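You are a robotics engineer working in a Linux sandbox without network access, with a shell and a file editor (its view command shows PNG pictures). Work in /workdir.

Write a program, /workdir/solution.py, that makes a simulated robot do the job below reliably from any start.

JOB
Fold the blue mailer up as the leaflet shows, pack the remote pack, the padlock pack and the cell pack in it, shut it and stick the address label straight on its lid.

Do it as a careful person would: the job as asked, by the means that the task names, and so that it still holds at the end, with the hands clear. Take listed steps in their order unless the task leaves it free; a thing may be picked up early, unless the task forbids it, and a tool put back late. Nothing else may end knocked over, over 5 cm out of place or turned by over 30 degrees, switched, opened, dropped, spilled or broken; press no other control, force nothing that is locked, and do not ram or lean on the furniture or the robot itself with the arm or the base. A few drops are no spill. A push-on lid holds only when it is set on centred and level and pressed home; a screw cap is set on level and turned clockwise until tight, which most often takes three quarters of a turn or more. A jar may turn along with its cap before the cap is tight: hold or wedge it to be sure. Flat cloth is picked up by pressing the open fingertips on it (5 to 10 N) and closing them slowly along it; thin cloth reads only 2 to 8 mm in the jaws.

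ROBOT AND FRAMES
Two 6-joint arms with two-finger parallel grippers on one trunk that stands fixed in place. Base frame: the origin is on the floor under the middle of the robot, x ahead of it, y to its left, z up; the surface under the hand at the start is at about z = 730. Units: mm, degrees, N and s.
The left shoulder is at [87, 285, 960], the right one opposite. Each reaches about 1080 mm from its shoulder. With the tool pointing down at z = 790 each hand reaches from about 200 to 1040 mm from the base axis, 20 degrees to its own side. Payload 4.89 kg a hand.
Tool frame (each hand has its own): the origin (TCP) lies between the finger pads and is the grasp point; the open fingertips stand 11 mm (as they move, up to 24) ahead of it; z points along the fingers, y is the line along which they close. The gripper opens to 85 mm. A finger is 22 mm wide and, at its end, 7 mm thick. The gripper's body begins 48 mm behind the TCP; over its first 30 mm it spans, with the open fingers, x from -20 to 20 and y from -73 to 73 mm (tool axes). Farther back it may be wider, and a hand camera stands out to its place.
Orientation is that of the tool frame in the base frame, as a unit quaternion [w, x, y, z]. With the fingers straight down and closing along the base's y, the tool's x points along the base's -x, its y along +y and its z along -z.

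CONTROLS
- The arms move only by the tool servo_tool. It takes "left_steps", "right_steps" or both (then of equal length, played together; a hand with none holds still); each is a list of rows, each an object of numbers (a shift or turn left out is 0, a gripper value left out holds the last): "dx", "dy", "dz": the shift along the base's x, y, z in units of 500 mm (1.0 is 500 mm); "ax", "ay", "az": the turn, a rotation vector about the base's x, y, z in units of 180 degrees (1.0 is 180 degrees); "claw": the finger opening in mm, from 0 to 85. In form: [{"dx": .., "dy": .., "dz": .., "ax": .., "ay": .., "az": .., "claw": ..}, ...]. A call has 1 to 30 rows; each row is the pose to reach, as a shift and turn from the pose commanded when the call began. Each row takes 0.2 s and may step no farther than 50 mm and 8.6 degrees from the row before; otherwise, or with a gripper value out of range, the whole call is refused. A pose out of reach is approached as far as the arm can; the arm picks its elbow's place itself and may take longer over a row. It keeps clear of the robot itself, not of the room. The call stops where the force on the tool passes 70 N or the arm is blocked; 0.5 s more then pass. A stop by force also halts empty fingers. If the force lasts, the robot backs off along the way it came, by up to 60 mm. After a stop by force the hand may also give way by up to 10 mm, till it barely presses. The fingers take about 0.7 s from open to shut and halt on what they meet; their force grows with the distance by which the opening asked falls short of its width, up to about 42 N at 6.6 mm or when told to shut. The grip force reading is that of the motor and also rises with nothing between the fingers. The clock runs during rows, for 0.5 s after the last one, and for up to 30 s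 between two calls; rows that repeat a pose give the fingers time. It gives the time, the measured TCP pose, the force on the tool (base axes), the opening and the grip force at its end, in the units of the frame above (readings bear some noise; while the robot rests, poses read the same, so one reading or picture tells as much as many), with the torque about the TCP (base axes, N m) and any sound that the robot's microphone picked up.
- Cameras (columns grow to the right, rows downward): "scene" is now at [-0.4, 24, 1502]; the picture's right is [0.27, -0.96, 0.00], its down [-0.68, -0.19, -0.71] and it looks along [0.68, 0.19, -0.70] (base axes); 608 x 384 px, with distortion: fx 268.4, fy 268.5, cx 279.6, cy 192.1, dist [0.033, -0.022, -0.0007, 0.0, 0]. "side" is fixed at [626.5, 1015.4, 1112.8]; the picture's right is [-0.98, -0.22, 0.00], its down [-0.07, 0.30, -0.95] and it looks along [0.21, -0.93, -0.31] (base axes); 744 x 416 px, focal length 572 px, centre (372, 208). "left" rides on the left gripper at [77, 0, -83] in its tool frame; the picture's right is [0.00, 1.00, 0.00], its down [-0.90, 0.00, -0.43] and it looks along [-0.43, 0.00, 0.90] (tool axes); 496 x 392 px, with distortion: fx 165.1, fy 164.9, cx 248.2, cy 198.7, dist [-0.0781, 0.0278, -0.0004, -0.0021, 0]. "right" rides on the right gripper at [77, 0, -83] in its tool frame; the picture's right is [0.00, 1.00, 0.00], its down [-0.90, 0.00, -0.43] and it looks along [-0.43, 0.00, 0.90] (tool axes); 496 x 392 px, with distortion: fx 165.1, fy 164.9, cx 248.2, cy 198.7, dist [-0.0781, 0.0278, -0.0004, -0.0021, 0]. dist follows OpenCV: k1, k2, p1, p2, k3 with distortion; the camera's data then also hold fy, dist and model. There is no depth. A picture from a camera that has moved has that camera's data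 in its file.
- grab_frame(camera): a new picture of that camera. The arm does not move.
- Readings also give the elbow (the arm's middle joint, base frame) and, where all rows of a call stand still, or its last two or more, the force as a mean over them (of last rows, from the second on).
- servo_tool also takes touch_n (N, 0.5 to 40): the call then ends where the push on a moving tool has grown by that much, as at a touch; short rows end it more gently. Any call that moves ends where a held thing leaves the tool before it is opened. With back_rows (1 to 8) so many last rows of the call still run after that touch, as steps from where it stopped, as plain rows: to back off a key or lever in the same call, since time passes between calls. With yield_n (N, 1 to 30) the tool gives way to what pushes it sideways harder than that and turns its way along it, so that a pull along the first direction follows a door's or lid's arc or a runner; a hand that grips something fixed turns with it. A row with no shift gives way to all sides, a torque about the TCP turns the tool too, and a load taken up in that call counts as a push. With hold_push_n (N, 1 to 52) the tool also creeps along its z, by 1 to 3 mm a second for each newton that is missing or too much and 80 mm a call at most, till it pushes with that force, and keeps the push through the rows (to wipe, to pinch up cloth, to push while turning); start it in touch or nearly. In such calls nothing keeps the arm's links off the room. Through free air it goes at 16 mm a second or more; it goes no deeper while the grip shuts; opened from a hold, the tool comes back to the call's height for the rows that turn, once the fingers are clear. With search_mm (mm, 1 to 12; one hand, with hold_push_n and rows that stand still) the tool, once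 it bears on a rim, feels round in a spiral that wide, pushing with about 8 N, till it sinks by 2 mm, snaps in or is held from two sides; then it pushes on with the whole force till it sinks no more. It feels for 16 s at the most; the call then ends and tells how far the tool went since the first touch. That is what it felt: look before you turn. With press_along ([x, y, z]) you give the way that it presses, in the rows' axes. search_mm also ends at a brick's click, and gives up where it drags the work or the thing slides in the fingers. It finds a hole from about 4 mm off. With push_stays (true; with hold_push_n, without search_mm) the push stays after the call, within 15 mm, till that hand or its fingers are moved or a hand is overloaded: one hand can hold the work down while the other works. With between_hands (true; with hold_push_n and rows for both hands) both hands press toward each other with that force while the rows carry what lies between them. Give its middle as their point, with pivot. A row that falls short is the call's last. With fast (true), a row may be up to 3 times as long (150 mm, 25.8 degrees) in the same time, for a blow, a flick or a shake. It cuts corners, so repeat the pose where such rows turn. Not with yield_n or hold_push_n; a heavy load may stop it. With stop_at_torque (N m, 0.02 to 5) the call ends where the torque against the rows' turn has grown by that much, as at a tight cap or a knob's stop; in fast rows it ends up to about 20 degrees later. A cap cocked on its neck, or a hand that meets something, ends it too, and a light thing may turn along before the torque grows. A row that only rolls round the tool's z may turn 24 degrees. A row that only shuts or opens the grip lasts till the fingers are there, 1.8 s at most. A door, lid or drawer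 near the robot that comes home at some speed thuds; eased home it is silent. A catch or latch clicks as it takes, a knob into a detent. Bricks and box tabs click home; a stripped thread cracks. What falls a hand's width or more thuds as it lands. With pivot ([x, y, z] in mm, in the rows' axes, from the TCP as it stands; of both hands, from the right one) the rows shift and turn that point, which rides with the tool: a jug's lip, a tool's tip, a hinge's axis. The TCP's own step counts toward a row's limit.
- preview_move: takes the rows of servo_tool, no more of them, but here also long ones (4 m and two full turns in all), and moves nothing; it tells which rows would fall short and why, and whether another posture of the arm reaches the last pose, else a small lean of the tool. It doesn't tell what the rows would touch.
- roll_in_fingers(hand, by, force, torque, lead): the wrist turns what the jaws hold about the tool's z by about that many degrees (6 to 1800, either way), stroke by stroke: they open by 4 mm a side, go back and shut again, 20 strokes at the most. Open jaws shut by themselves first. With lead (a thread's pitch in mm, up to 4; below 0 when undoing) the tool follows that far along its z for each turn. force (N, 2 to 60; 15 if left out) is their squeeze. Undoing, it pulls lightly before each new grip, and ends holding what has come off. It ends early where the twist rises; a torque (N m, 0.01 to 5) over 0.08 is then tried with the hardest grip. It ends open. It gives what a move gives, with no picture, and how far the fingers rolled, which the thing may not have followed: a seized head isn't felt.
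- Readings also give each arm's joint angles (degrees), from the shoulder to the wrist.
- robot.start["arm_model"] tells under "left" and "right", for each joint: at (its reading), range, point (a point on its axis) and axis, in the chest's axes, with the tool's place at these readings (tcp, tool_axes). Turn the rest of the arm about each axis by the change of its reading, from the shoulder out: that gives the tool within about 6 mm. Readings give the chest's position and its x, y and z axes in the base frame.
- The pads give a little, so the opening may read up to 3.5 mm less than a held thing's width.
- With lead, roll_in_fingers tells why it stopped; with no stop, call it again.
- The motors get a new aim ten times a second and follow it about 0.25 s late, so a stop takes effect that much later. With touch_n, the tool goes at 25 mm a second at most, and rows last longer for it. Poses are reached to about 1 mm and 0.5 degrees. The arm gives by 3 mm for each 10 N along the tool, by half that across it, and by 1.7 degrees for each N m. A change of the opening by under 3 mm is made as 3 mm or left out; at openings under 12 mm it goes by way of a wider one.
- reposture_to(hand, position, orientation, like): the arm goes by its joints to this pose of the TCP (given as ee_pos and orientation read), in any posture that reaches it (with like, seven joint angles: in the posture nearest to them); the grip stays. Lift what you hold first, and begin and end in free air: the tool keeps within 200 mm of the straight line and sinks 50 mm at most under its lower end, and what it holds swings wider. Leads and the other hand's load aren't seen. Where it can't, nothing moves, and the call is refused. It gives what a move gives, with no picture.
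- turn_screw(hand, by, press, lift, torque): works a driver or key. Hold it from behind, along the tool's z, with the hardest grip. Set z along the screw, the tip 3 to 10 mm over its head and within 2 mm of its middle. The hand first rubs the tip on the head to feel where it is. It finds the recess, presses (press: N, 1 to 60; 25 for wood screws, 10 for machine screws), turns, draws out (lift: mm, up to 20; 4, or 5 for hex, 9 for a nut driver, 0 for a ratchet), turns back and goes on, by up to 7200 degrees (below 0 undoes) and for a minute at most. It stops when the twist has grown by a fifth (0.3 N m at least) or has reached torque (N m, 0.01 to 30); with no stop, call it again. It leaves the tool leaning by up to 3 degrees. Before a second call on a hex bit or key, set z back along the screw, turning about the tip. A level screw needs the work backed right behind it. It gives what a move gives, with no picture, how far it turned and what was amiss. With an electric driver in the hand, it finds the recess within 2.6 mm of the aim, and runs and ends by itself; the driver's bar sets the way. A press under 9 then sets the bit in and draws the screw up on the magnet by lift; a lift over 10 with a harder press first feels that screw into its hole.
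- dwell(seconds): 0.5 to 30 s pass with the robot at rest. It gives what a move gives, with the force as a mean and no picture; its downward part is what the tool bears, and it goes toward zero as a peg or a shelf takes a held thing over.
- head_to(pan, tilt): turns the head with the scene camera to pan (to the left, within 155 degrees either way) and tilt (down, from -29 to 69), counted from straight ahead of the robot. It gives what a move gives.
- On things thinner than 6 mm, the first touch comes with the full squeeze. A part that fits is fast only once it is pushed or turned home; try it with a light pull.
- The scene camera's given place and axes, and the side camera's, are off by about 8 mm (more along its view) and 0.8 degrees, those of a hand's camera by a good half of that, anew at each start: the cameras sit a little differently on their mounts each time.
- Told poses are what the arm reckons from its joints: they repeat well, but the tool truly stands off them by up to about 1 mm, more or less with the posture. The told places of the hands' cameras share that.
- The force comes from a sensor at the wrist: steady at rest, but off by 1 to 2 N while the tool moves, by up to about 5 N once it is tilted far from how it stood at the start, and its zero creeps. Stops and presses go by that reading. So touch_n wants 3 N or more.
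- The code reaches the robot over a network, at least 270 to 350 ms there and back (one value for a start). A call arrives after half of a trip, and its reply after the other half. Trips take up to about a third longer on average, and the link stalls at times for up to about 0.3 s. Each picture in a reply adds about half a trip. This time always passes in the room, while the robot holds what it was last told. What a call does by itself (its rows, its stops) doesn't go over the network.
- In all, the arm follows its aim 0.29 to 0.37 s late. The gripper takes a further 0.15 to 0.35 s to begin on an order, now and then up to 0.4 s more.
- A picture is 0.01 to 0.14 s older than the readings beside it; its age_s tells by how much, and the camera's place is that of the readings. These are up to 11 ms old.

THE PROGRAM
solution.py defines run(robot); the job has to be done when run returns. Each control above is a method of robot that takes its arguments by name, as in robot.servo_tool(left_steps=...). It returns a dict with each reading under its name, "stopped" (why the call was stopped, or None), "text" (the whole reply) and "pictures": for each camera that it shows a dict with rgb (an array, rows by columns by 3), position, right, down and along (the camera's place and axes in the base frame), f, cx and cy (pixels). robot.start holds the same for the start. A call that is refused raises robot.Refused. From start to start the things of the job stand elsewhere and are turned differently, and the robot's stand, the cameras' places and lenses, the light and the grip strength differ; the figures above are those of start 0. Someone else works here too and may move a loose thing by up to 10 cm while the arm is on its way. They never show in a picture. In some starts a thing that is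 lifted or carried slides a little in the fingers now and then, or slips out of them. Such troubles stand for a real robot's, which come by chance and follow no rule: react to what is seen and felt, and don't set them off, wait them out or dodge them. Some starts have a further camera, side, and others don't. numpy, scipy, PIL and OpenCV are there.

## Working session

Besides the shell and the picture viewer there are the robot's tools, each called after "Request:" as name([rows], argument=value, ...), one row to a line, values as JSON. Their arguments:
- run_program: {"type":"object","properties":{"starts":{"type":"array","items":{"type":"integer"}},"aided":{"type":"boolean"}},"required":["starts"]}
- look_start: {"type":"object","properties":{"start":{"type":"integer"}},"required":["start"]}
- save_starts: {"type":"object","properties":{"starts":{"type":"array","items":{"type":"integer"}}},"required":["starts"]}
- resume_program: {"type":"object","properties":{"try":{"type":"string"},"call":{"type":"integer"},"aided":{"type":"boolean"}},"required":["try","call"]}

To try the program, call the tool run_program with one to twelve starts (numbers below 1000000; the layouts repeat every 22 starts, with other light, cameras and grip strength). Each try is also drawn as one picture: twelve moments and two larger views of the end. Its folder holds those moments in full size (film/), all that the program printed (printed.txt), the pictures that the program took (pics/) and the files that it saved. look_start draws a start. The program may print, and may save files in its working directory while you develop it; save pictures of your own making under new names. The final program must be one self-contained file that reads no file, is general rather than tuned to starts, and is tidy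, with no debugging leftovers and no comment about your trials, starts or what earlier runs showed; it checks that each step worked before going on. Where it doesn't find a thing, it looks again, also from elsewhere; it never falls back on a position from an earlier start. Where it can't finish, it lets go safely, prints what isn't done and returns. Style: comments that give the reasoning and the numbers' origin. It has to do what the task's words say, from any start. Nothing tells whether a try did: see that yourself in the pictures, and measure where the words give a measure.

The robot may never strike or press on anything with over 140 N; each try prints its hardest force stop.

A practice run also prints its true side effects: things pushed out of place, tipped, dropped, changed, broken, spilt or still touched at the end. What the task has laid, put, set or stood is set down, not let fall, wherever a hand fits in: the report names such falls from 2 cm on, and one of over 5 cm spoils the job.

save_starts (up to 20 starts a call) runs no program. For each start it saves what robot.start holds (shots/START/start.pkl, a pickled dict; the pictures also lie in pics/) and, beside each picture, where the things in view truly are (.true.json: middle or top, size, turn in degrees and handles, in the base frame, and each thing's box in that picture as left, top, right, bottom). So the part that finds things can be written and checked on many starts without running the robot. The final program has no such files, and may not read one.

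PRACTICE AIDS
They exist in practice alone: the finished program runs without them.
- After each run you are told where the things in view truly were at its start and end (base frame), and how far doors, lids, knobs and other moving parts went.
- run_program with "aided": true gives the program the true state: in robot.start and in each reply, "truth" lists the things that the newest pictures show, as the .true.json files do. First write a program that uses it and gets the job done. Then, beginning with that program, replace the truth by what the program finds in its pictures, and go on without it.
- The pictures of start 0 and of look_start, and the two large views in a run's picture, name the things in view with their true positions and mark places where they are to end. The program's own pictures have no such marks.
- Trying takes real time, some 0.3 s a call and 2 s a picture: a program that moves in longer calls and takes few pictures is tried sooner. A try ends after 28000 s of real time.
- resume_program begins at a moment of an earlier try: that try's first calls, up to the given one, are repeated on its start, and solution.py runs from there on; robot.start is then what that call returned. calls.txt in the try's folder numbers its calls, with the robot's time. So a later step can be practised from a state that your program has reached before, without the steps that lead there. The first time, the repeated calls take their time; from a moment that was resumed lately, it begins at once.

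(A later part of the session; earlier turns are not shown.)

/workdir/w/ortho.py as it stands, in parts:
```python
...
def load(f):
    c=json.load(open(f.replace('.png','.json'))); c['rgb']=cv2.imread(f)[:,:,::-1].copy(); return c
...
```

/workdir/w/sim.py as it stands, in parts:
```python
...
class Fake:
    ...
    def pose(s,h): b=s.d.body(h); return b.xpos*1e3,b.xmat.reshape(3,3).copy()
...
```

```bash
cd /workdir; w/lg | head -22
```

```text
/workdir/runs/019_start2
#1 dw L(-8,89,110)F(0,0,0)w30 R(-59,-36,44)F(0,0,0)w60 M(0,0,2)y-1 LI=99 LO=90 LT=80 f=82
#2 grip L(-8,89,110)F(0,0,0)w30 R(-57,-35,43)F(0,0,-2)w3 M(0,0,2)y-1 LI=99 LO=90 LT=80 f=82
#3 f90 L(-8,89,110)F(0,0,0)w30 R(-51,-35,43)F(1,-1,0)w3 |heard: click M(1,0,2)y-1 LI=99 LO=90 LT=80 f=89
#4 f93 L(-8,89,110)F(0,0,0)w30 R(-49,-36,44)F(-1,0,2)w3 M(1,-1,2)y-1 LI=99 LO=90 LT=80 f=91
#5 f85 L(-8,89,110)F(0,0,0)w30 R(-55,-35,43)F(0,0,0)w3 M(0,0,5)y-1 t3 LI=99 LO=90 LT=80 f=89
#6 f80 L(-8,89,110)F(0,0,0)w30 R(-59,-35,43)F(2,-1,-1)w3 M(-2,0,9)y-1 t8 LI=99 LO=90 LT=80 f=88
#7 f75 L(-8,89,110)F(0,0,0)w30 R(-62,-36,42)F(0,0,0)w3 M(-2,-1,13)y-1 t13 LI=99 LO=90 LT=80 f=88
#8 f70 L(-8,89,110)F(0,0,0)w30 R(-65,-36,41)F(1,0,1)w3 M(-3,-1,17)y-1 t18 LI=99 LO=90 LT=80 f=88
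#9 rel L(-8,89,110)F(0,0,0)w30 R(-63,-35,43)F(0,-1,0)w40 M(-10,0,2)y-1 LI=99 LO=90 LT=80 f=88
#11 z67 L(0,88,68)F(-1,0,0)w0 R(-53,-35,43)F(0,0,0)w40 M(0,0,2)y-1 LI=99 LO=90 LT=80 f=88
#12 z66 L(0,88,67)F(0,0,0)w0 R(-53,-35,43)F(0,0,0)w40 M(0,0,2)y-1 LI=99 LO=90 LT=80 f=88
#13 z65 L(0,88,66)F(-1,0,3)w0 R(-53,-35,43)F(0,0,0)w40 M(0,0,2)y-1 LI=99 LO=90 LT=80 f=88
#14 z64 L(0,87,66)F(-1,0,5)w0 R(-53,-35,43)F(-1,0,0)w40 M(0,0,1)y-1 LI=99 LO=90 LT=80 f=88
#15 z62 L(0,87,66)F(-2,0,9)w0 R(-53,-35,43)F(0,0,0)w40 M(0,0,1)y-1 LI=95 LO=90 LT=84 f=88
#16 z60 L(0,87,65)F(-3,0,11)w0 R(-53,-35,43)F(0,0,0)w40 M(0,0,1)y-1 LI=90 LO=90 LT=89 f=88
#17 off L(0,88,90)F(0,0,0)w0 R(-52,-35,42)F(0,-1,-1)w40 M(0,0,1)y-1 LI=90 LO=90 LT=89 f=88
```

```bash
cd /workdir
python3 - <<'E'
import json,glob,numpy as np
for n in range(22):
    T={}
    for f in glob.glob(f'shots/{n}/pics/*.true.json'):
        t=json.load(open(f)); t=t if isinstance(t,list) else t.get('things',t)
        for x in t: T[x['name']]=x
    m=T['blue mailer']; l=T['address label']; a=np.radians(l['yaw']+90); d=np.array([np.cos(a),np.sin(a)]); e=np.array([-d[1],d[0]])
    fc=np.array(l['centre'][:2])+61*d; c=fc-59*d-60*e; c2=fc+59*d-60*e
    oth=[(k,v) for k,v in T.items() if not any(w in k for w in('mailer','pack','label'))]
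    ymax=max([max([c_[1] for c_ in v['corners']]) if 'corners' in v else v['centre'][1] for k,v in oth if 'centre' in v] or [-999])
    print(n,'M',m['centre'][:2],m['yaw']+90,'lab',l['centre'][:2],l['yaw']+90,'corner',c.round(),c2.round(),'others y',ymax,' '.join(f"{k[0]}{T[k+' pack']['centre'][:2]}{T[k+' pack']['yaw']:.0f}" for k in('remote','padlock','cell')).replace('.0',''))
E
```

```text
0 M [742.0, 211.0] 28.0 lab [851.0, 463.0] 28.0 corner [881. 411.] [985. 466.] others y -94.0 r[671, 32]67 p[775, -34]85 c[976, 58]-58
1 M [754.0, 283.0] -14.0 lab [970.0, 467.0] 14.0 corner [986. 409.] [1101.  438.] others y -94.0 r[760, -53]91 p[923, 15]-31 c[1010, 44]101
2 M [773.0, 171.0] -1.0 lab [926.0, 446.0] 18.0 corner [946. 390.] [1059.  426.] others y -144.0 r[723, -89]-84 p[910, -1]45 c[658, 10]-90
3 M [752.0, 160.0] -13.0 lab [914.0, 462.0] -8.0 corner [908. 402.] [1024.  386.] others y -144.0 r[691, -87]-99 p[924, -86]93 c[839, -70]85
4 M [753.0, 316.0] 5.0 lab [940.0, 577.0] -23.0 corner [918. 521.] [1027.  475.] others y -44.0 r[691, 101]-3 p[770, 15]-48 c[1008, 184]-40
5 M [705.0, 253.0] 9.0 lab [896.0, 514.0] -12.0 corner [885. 455.] [1001.  430.] others y -94.0 r[650, 16]-17 p[793, -25]-109 c[881, 30]25
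6 M [719.0, 258.0] 18.0 lab [929.0, 530.0] -32.0 corner [899. 478.] [999. 416.] others y -94.0 r[674, -10]82 p[832, -5]17 c[907, 72]-165
7 M [721.0, 291.0] -2.0 lab [931.0, 506.0] -20.0 corner [912. 449.] [1023.  409.] others y -94.0 r[668, -15]-164 p[784, -17]52 c[911, 76]-170
8 M [745.0, 193.0] 12.0 lab [851.0, 433.0] -4.0 corner [849. 373.] [967. 365.] others y -144.0 r[668, -13]-169 p[923, -51]-127 c[787, -80]26
9 M [778.0, 244.0] 8.0 lab [873.0, 482.0] 1.0 corner [876. 422.] [994. 424.] others y -94.0 r[716, -25]165 p[904, 3]1 c[974, -17]75
10 M [697.0, 234.0] -17.0 lab [835.0, 485.0] 3.0 corner [840. 425.] [958. 431.] others y -94.0 r[682, -34]48 p[900, 20]167 c[1001, -31]122
11 M [698.0, 237.0] 13.0 lab [901.0, 533.0] -15.0 corner [887. 475.] [1001.  444.] others y -94.0 r[667, -30]-154 p[791, -17]23 c[919, 64]59
12 M [761.0, 234.0] 16.0 lab [922.0, 485.0] 24.0 corner [948. 431.] [1056.  479.] others y -94.0 r[730, -49]-88 p[848, -30]26 c[994, 86]52
13 M [765.0, 232.0] 9.0 lab [854.0, 461.0] 6.0 corner [862. 402.] [980. 414.] others y -144.0 r[977, -37]136 p[867, -7]-96 c[695, -70]22
14 M [731.0, 232.0] 10.0 lab [846.0, 529.0] -6.0 corner [842. 469.] [959. 457.] others y -999 r[713, -38]-44 p[932, -4]21 c[912, 75]-178
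15 M [774.0, 244.0] 6.0 lab [871.0, 520.0] 5.0 corner [878. 460.] [996. 471.] others y -94.0 r[752, -38]-81 p[1009, 105]-144 c[924, 28]-158
16 M [787.0, 301.0] 22.0 lab [938.0, 551.0] 11.0 corner [951. 492.] [1067.  515.] others y -44.0 r[729, 35]-31 p[820, 8]-107 c[986, 87]153
17 M [799.0, 290.0] -12.0 lab [915.0, 544.0] -2.0 corner [915. 484.] [1033.  480.] others y -44.0 r[695, 24]134 p[886, 45]-35 c[1047, 106]151
18 M [720.0, 237.0] 15.0 lab [878.0, 468.0] 14.0 corner [894. 410.] [1009.  439.] others y -94.0 r[879, 20]-121 p[779, -25]-76 c[967, 62]1
19 M [736.0, 186.0] 3.0 lab [858.0, 438.0] 16.0 corner [876. 381.] [990. 413.] others y -144.0 r[688, -94]90 p[653, 20]-80 c[940, -58]112
20 M [759.0, 250.0] 3.0 lab [908.0, 458.0] 21.0 corner [931. 403.] [1042.  445.] others y -94.0 r[705, -30]86 p[909, -1]8 c[1025, 16]-132
21 M [820.0, 278.0] -4.0 lab [987.0, 522.0] -11.0 corner [978. 463.] [1093.  440.] others y -44.0 r[927, 103]-67 p[1030, 75]-101 c[707, 92]-47
```

```bash
cd /workdir; ls; cat w/lib.py; cat w/ch.py; cat w/t1.py; cat solution.py; nproc; free -g
```

```text
pics
runs
shots
solution.py
start0
w
import numpy as np, time, json, pickle
from scipy.spatial.transform import Rotation as Rot
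np.set_printoptions(precision=1,suppress=True,linewidth=200)
A=lambda *x: np.array(x,float)
def q2R(q): return Rot.from_quat([q[1],q[2],q[3],q[0]]).as_matrix()
def R2q(R):
    x,y,z,w=Rot.from_matrix(R).as_quat(); return [float(w),float(x),float(y),float(z)]
DOWN=np.diag([-1.,1,-1])
def rz(a): return Rot.from_euler('z',a,degrees=True).as_matrix()
def ry(a): return Rot.from_euler('y',a,degrees=True).as_matrix()
def rx(a): return Rot.from_euler('x',a,degrees=True).as_matrix()
sind=lambda a:np.sin(np.radians(a)); cosd=lambda a:np.cos(np.radians(a))
def reach(w): return 11+np.sqrt(57.5**2-(37-(85-w)/2)**2)-44
HS=('left','right')
SHORT={'left':'L','right':'R','front':'f','back':'b','ear':'E','wall':'','outer':'O','inner':'I','top':'T','lid':'lid','wing':'W'}
class B:
    def __init__(s,robot):
        s.r=robot; s.last=robot.start; s.n=0
        s.cmd={}; s.claw={}
        for h in HS: s.sync(h); s.claw[h]=float(np.clip(round(s.last[h+'_grip_width']),0,85))
        s.O=A(0,0,730); s.F=np.eye(3)
    def sync(s,h): s.cmd[h]=(np.array(s.last[h+'_ee_pos'],float),q2R(s.last[h+'_orientation']))
    def thing(s,n):
        for t in s.last.get('truth',[]):
            if t['name']==n: return t
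    def frame(s):
        t=s.thing('blue mailer'); s.O=A(*t['centre'][:2],730); s.F=rz(t['yaw']+90)
    def T(s,p,R,w=None,at=(0,0,0)):
        "tool pose with the point `at` (from the middle of the fingertips' ends, tool axes) at p; all in the mailer frame"
        R=s.F@R; return (s.O+s.F@A(*p)-R@(A(*at)+A(0,0,reach(w or 0))),R,w)
    def tip(s,h):
        R=q2R(s.last[h+'_orientation'])
        return s.F.T@(np.array(s.last[h+'_ee_pos'])+R[:,2]*reach(min(85,max(0,s.last[h+'_grip_width'])))-s.O)
    def log(s,tag=''):
        r=s.last; o=f"#{s.n} {tag}"; V=lambda v,d=1:'('+','.join(f'{x:.{d}f}' for x in v)+')'
        for h in HS: o+=f" {h[0].upper()}{V(s.tip(h),0)}F{V(s.F.T@np.array(r[h+'_contact_force']),0)}w{r[h+'_grip_width']:.0f}"
        if r.get('stopped'): o+=' STOP:'+str(r['stopped'])[11:90]
        for l in r['text'].split('\n'):
            if any(k in l for k in('sound','heard','short','click')): o+=' |'+l[:150]
        m=s.thing('blue mailer')
        if m: o+=f" M{V(s.F.T@(np.array(m['centre'])-s.O),0)}y{m['yaw']+90:.0f} "+(f"t{m['tilt']} " if m['tilt'] else '')+' '.join(sorted(''.join(SHORT.get(x,x) for x in t['name'].split()[2:])+f"={t['now']:.0f}" for t in r['truth'] if 'now' in t and t['name'].startswith('blue') and abs(t['now'])>1.5))
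        if type(s.r).__name__=='Fake': print(o.replace('-0,','0,').replace('-0)','0)')+s.r.report())
        else: open('log.txt','a').write(o.replace('-0,','0,').replace('-0)','0)')+'\n')
    def snap(s,tag,views=((150,25),),cam=None):
        if type(s.r).__name__=='Fake': s.r.snap(tag,views)
        elif cam: s.pic(cam)
    def go(s,tag='',step=45,astep=8,wait=0,left=None,right=None,**kw):
        tg={h:(v if isinstance(v,list) else [v]) for h,v in(('left',left),('right',right)) if v is not None}
        m=max(len(v) for v in tg.values())
        for v in tg.values(): v+= [v[-1]]*(m-len(v))
        cur={h:(*s.cmd[h],s.claw[h]) for h in tg}; rows={h:[] for h in tg}
        for k in range(m):
            n=1
            for h in tg:
                p,R=tg[h][k][:2]
                n=max(n,int(np.ceil(np.linalg.norm(p-cur[h][0])/step)),int(np.ceil(np.degrees(Rot.from_matrix(R@cur[h][1].T).magnitude())/astep)))
            for h in tg:
                p,R,w=tg[h][k]; p0,R0,w0=cur[h]; w=w0 if w is None else w; rv=Rot.from_matrix(R@R0.T).as_rotvec()
                for j in range(1,n+1): rows[h].append((p0+(p-p0)*j/n,Rot.from_rotvec(rv*j/n).as_matrix()@R0,w))
                cur[h]=(p,R,w)
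        for h in tg: rows[h]+=[rows[h][-1]]*wait
        N=len(rows[h])
        for i in range(0,N,30):
            a={}
            for h in tg:
                p0,R0=s.cmd[h]; a[h+'_steps']=[]
                for p,R,w in rows[h][i:i+30]:
                    d=(p-p0)/500; v=Rot.from_matrix(R@R0.T).as_rotvec()/np.pi
                    a[h+'_steps'].append(dict(zip(('dx','dy','dz','ax','ay','az','claw'),map(float,(*d,*v,w)))))
            s.last=s.r.servo_tool(**a,**kw); s.n+=1
            for h in tg:
                p,R,w=rows[h][min(N,i+30)-1]; s.cmd[h]=(p,R); s.claw[h]=w
                if s.last['stopped'] or 'hold_push_n' in kw or 'yield_n' in kw or np.linalg.norm(p-s.last[h+'_ee_pos'])>15: s.sync(h)
            if s.last['stopped']:
                for h in HS: s.sync(h)
                break
        if tag: s.log(tag)
        return s.last
    def resync(s):
        s.dwell(.5)
        for h in HS: s.sync(h)
    def pic(s,cam='side'):
        r=s.r.grab_frame(camera=cam); s.n+=1
        if 'truth' in r: s.last=dict(s.last,truth=r['truth'])
        return r['pictures'][cam]
    def dwell(s,t,tag=''):
        s.last=s.r.dwell(seconds=t); s.n+=1
        if tag: s.log(tag)
from lib import *
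def ori(z,x):
    z=A(*z);z/=np.linalg.norm(z);x=A(*x);x-=z*(z@x);x/=np.linalg.norm(x);return np.c_[x,np.cross(z,x),z]
MI=np.diag([1.,-1,1]); dirv=lambda a:A(cosd(a),sind(a))
class Stop(Exception): pass
class C(B):
    def S(b,s,p,R,w=None,at=(0,0,0)):
        return b.T(p,R,w,at) if s>0 else b.T(MI@A(*p),MI@R@MI,w,MI@A(*at))
    def mv(b,s,tag,way,other=None,**kw):
        a,o=HS if s>0 else HS[::-1]
        return b.go(tag,**{a:way,o:other},**kw)
    def need(b,name,s,lo,hi=999):
        t=b.thing('blue mailer '+({1:'left ',-1:'right ',0:''}[s])+name)
        if t and not lo<=t['now']<=hi: b.log('FAIL '+name); raise Stop()
    def hold(b,s,u,v,w=40,tilt=35,deep=7):
        "the hand of side -s presses, for work on side s"
        R=rx(tilt)@rz(90)@DOWN; P=lambda z:b.S(s,(u,v,z),R,w,(11,0,0))
        b.mv(-s,'',[P(90),P(9)]); b.mv(-s,'hold',P(3-deep),step=4,wait=1)
    def front(b):
        T=b.T; v=45; at=(0,7,0)
        def Q(a,r=48):
            t=np.interp(a,[0,60,100,130],[55,45,30,20])
            return T((-51.4-r*cosd(a)-1.5*sind(a),v,1.5+r*sind(a)-1.5*cosd(a)),rx(-np.interp(a,[0,90],[0,15]))@ry(-t)@rz(-90)@DOWN,0,at)
        R=ry(-55)@rz(-90)@DOWN
        b.go(left=[T((-140,v,60),R,0,at),T((-135,v,-20),R,0,at)]); b.go('under',left=Q(-20))
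        b.go('front',left=[Q(x) for x in range(-20,131,10)],step=10,wait=2); b.snap('front')
        b.go('off',left=[Q(x) for x in range(130,50,-10)]+[T((-100,v+30,90),ry(-40)@rz(-90)@DOWN,0,at)])
    def ear(b,s,k,e=30):
        "k=-1 front, +1 back"
        R=ori((0,-cosd(e),-sind(e)),(0,0,1)); W=56; hh=38   # tool y = -u
        def P(r,n,w=W,back=0,z=0):   # inner finger's pad corner r outward of the ear's crease, n inside the wall
            return b.S(s,(k*(51.4+8-n),89.8+r,hh+z),R,w,(11,k*(w/2+back),0))
        b.mv(s,'',[P(70,-25,back=7,z=50),P(70,-25,back=7),P(34,-20,back=7)]); b.snap('ear0')
        b.mv(s,'ear90',[P(35*cosd(a)+1.5*sind(a),35*sind(a)+10*np.sin(np.radians(min(180,a*2))),back=7*(a<85)) for a in range(0,91,15)],step=8); b.snap('ear90')
        b.mv(s,'ear130',[P(-8,34),P(-18,28),P(-24,22)],step=8); b.snap('ear130')
        b.mv(s,'ear160',[P(-26,w/2-4,w) for w in(44,30,18,10)],step=8,wait=3); b.snap('ear160')
        b.mv(s,'',[P(-26,w/2-4,w) for w in(30,56)],wait=2)
        b.mv(s,'earoff',[P(-5,30),P(60,30),P(60,30,z=60)])
    def SP(b,s,v,z,t,w=0,y=0,u=0):
        "tool leaning t outward, closing along v; the point y (tool y, outward +) of the fingertips' ends at (u,v,z)"
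        return b.S(s,(u,v,z),rx(-t)@DOWN,w,(0,y,0))
    def raise_side(b,s,u=25,top=85):
        P=lambda v,z,t,u=u:b.SP(s,v,z,t,0,-7,u)
        b.mv(s,'',[P(235,80,0),P(229,6,0)]); b.mv(s,'down',P(228,-.5,0),step=3)
        b.mv(s,'edge',P(220.5,-.5,0),step=2,wait=1)
        def E(a,r): return 93.4+r*cosd(a)+1.5*sind(a),1.0+r*sind(a)-1.5*cosd(a)
        for a0 in (0,10,20): b.mv(s,'lift',[P(*E(a,127),0) for a in np.linspace(a0,a0+10,4)[1:]],step=9,wait=1)
        b.mv(s,'drop',[P(*E(29,135),0),P(*E(20,150),20),P(240,12,45)],step=20,wait=1)
        b.need('outer wall',s,3)
        b.mv(s,'under',[P(*E(5,112),50)],step=10,wait=1)
        b.mv(s,'up',[P(*E(a,112),45,u=u) for a in range(15,top+1,5)],step=12,wait=1); b.snap('up')
        b.mv(s,'back',[P(*E(a,112),45,u=u) for a in range(top,39,-10)]+[P(*E(35,150),45)],step=25)
    def chain(b,s,o,t,i,r,w):
        p=A(93.4,1.5)+63*dirv(o)+6.6*dirv(o+t)+r*dirv(o+t+i)
        return b.SP(s,*p,90-o-t-i,w)
    def precrease(b,s,o=45,tot=120):
        K=lambda *a:b.chain(s,*a)
        b.mv(s,'',[K(o,0,0,90,50),K(o,0,0,34,50)]); b.mv(s,'pinch',K(o,0,0,34,0),wait=4); b.snap('pinch')
        for f in (.25,.5,.75,1):
            b.mv(s,f'bend{f}',[K(o+(10-o)*x,tot/2*x,tot/2*x,34,0) for x in np.linspace(f-.25,f,4)[1:]],step=10,astep=6,wait=1)
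        b.snap('bent',cam='side')
        b.mv(s,'ease',[K(10+30*x,tot/2-25*x,tot/2-25*x,34,0) for x in(.33,.67,1)],step=10,astep=6,wait=1)
        b.mv(s,'open',K(40,tot/2-25,tot/2-25,34,40),wait=3)
        b.mv(s,'free',K(40,tot/2-25,tot/2-25,85,40),wait=1); b.snap('free',cam='side')
    def roll(b,s):
        def I(o,x,r=45):
            return A(93.4,1.5)+63*dirv(o)+6.6*dirv(o+x/2)+r*dirv(o+x)+1.5*dirv(o+x-90)
        def O(o,r): return A(93.4,1.5)+r*dirv(o)+1.5*dirv(o-90)
        def two(o,x,r1,r=45):
            p=I(o,x,r); d=p-O(o,r1); return b.SP(s,*p,np.degrees(np.arctan2(d[1],-d[0])),np.linalg.norm(d),-np.linalg.norm(d)/2)
        def one(o,t,back=0,r=45,w=85): return b.SP(s,*(O(o,r)+back*dirv(90-t)),t,w,w/2)
        b.mv(s,'',[b.SP(s,190,160,30,85),one(22,60,90),one(22,60)],step=30); b.snap('r0')
        b.mv(s,'r1',[one(o,np.interp(o,[30,90],[60,52])) for o in range(30,91,10)],step=8,astep=5,wait=1); b.snap('r1',cam='side')
        b.need('outer wall',s,80)
        b.mv(s,'x90',[two(90,x,45) for x in(50,60,70,80,90)],step=5,astep=4,wait=1); b.snap('x90')
        b.mv(s,'x135',[two(90,x,z) for x,z in((100,44),(110,41),(120,37),(135,33))],step=5,astep=4,wait=1); b.snap('x135',cam='side')
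        for w in (30,24,18,14,10,0):
            b.mv(s,f'w{w}',b.SP(s,95-max(w,9.6)/2,32,0,w),wait=3)
        b.snap('shut',cam='side')
        b.mv(s,'open',b.SP(s,90.1,32,0,30),wait=3)
        b.mv(s,'away',b.SP(s,90.1,110,0,30))
    def FW(b,s,a,r=38,w=0,v=-35,lift=0,pitch=0,lean=25):
        "hand of side -s pinching the front wall, folded to a; fingertips r from the crease"
        return b.S(s,(-51.4-r*cosd(a),v,1.5+lift+r*sind(a)),ry(a-90-pitch)@rx(lean)@rz(90)@DOWN,w)
    def pinch_front(b,s):
        b.mv(-s,'',[b.FW(s,50,130,50),b.FW(s,20,110,50),b.FW(s,0,90,50),b.FW(s,0,42,50)]); b.mv(-s,'pinchf',b.FW(s,0,42,0),wait=3); b.snap('pinchf')
    def under_side(b,s,u=10,top=85):
        P=lambda v,z,t,u=u:b.SP(s,v,z,t,0,-7,u)
        def E(a,r): return 93.4+r*cosd(a)+1.5*sind(a),1.0+r*sind(a)-1.5*cosd(a)
        b.mv(s,'lifted',[P(250,90,50),P(245,13,55)],other=b.FW(s,0,42,lift=45),step=30); b.snap('lifted',cam='side')
        b.mv(s,'under',P(210,13,55))
        b.mv(s,'lower',[P(*E(12,116),55),P(*E(15,112),55)],other=[b.FW(s,0,42,lift=10),b.FW(s,0,42,lift=0)],step=15,wait=1); b.snap('lower')
        b.need('outer wall',s,3)
        b.mv(s,'up',[P(*E(a,112),50,u=u) for a in range(20,top+1,5)],step=12,wait=1); b.snap('up')
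        b.mv(s,'back',[P(*E(a,112),50,u=u) for a in range(top,39,-10)]+[P(*E(35,150),45)],step=25)
    def flat_ear(b,s,k,top=170,lift=45):
        u=k*(51.4+26)
        def P(a,r=36):
            t=np.interp(a,[0,60,100,170],[55,50,35,0])
            return b.SP(s,*(A(89.8,1.5+lift)+r*dirv(a)+1.5*dirv(a-90)),t,0,-7,u)
        b.mv(s,'',[b.SP(s,160,80,55,0,-7,u),b.SP(s,160,lift-15,55,0,-7,u),P(-20)],other=b.FW(s,0,42,lift=lift))
        b.mv(s,'ear',[P(a) for a in range(-20,top+1,10)],step=10,wait=1); b.snap('ear')
        b.mv(s,'earoff',[P(a) for a in range(top,70,-15)]+[b.SP(s,140,80+lift,45,0,-7,u)],step=20)
    def under2(b,s,u=10):
        P=lambda v,z,t,u=u:b.SP(s,v,z,t,0,-7,u)
        def E(a,r): return 93.4+r*cosd(a)+1.5*sind(a),1.0+r*sind(a)-1.5*cosd(a)
        b.mv(s,'lifted',[P(250,90,50),P(245,13,55)],other=b.FW(s,0,42,lift=45),step=30)
        b.mv(s,'under',P(205,13,55))
        b.mv(s,'lower',[P(*E(10,112),55)],other=[b.FW(s,0,42,lift=10),b.FW(s,0,42,lift=0)],step=15,wait=1)
        b.mv(-s,'front',[b.FW(s,a,42) for a in range(0,91,6)]+[b.FW(s,91,42)]); b.snap('f')
        b.mv(s,'up',[P(*E(a,112),50,u=u*(90-a)/70) for a in range(20,91,5)],step=12,wait=1); b.snap('up')
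    def roll2(b,s):
        def I(x,r=45):
            t=min(x*.85,95); return A(93.4,64.5)+6.6*dirv(90+t)+r*dirv(90+x)+1.5*dirv(x)
        def two(x,z1,r=45):
            p=I(x,r); d=p-A(94.9,z1); return b.SP(s,*p,np.degrees(np.arctan2(d[1],-d[0])),np.linalg.norm(d),-np.linalg.norm(d)/2)
        b.mv(s,'open',[b.SP(s,*I(0),52,w,-w/2-7) for w in(10,20,30,40,50,60,68)],wait=1)
        for xs in((10,20,30),(40,50)): b.mv(s,f'x{xs[-1]}',[b.SP(s,*I(x),52,68,-34-7*(x<40)) for x in xs],step=10,wait=1)
        b.mv(s,'two',[two(60,42)],wait=2); b.snap('two')
        b.mv(s,'x90',[two(x,43) for x in(70,80,90)],step=5,astep=4,wait=1); b.snap('x90')
        b.mv(s,'x135',[two(x,z) for x,z in((100,42),(110,40),(120,37),(135,33))],step=5,astep=4,wait=1); b.snap('x135',cam='side')
        for w in (30,24,18,14,10,0):
            b.mv(s,f'w{w}',b.SP(s,95-max(w,9.6)/2,32,0,w),wait=3)
        b.snap('shut',cam='side')
        b.mv(s,'open',b.SP(s,90.1,32,0,30),wait=3)
        b.mv(s,'away',b.SP(s,90.1,110,0,30))
from ch import *; from sim import *
r=Fake(); b=C(r); b.frame(); T=b.T
b.pinch_front(1); b.flat_ear(1,-1); b.under2(1); b.roll2(1)
b.mv(-1,'rel',b.FW(1,90,42,60),wait=4)
r.sheet()
import sys; sys.path.insert(0,'/workdir/w')
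from ch import *
def run(robot):
    b=C(robot); b.frame(); T=b.T; s=1
    b.dwell(10,'dw')
    b.mv(-1,'grip',b.FW(1,82,42,0),wait=3)
    for a in (90,93,85,80,75,70): b.mv(-1,f'f{a}',b.FW(1,a,42,0),wait=1)
    b.mv(-1,'rel',b.FW(1,75,42,40),wait=3); b.frame()
    b.mv(1,'',b.SP(1,89,80,0,0))
    for z in (67,66,65,64,62,60):
        b.mv(1,f'z{z}',b.SP(1,88,z,0,0),wait=1,step=4)
        extra=[l for l in b.last['text'].split('\n') if not l.startswith(('left','right','chest','head','time'))]
        if extra: print(extra)
    b.mv(1,'off',b.SP(1,88,90,0,0),wait=1)
2
               total        used        free      shared  buff/cache   available
Mem:               3           0           3           0           0           3
Swap:              0           0           0
```

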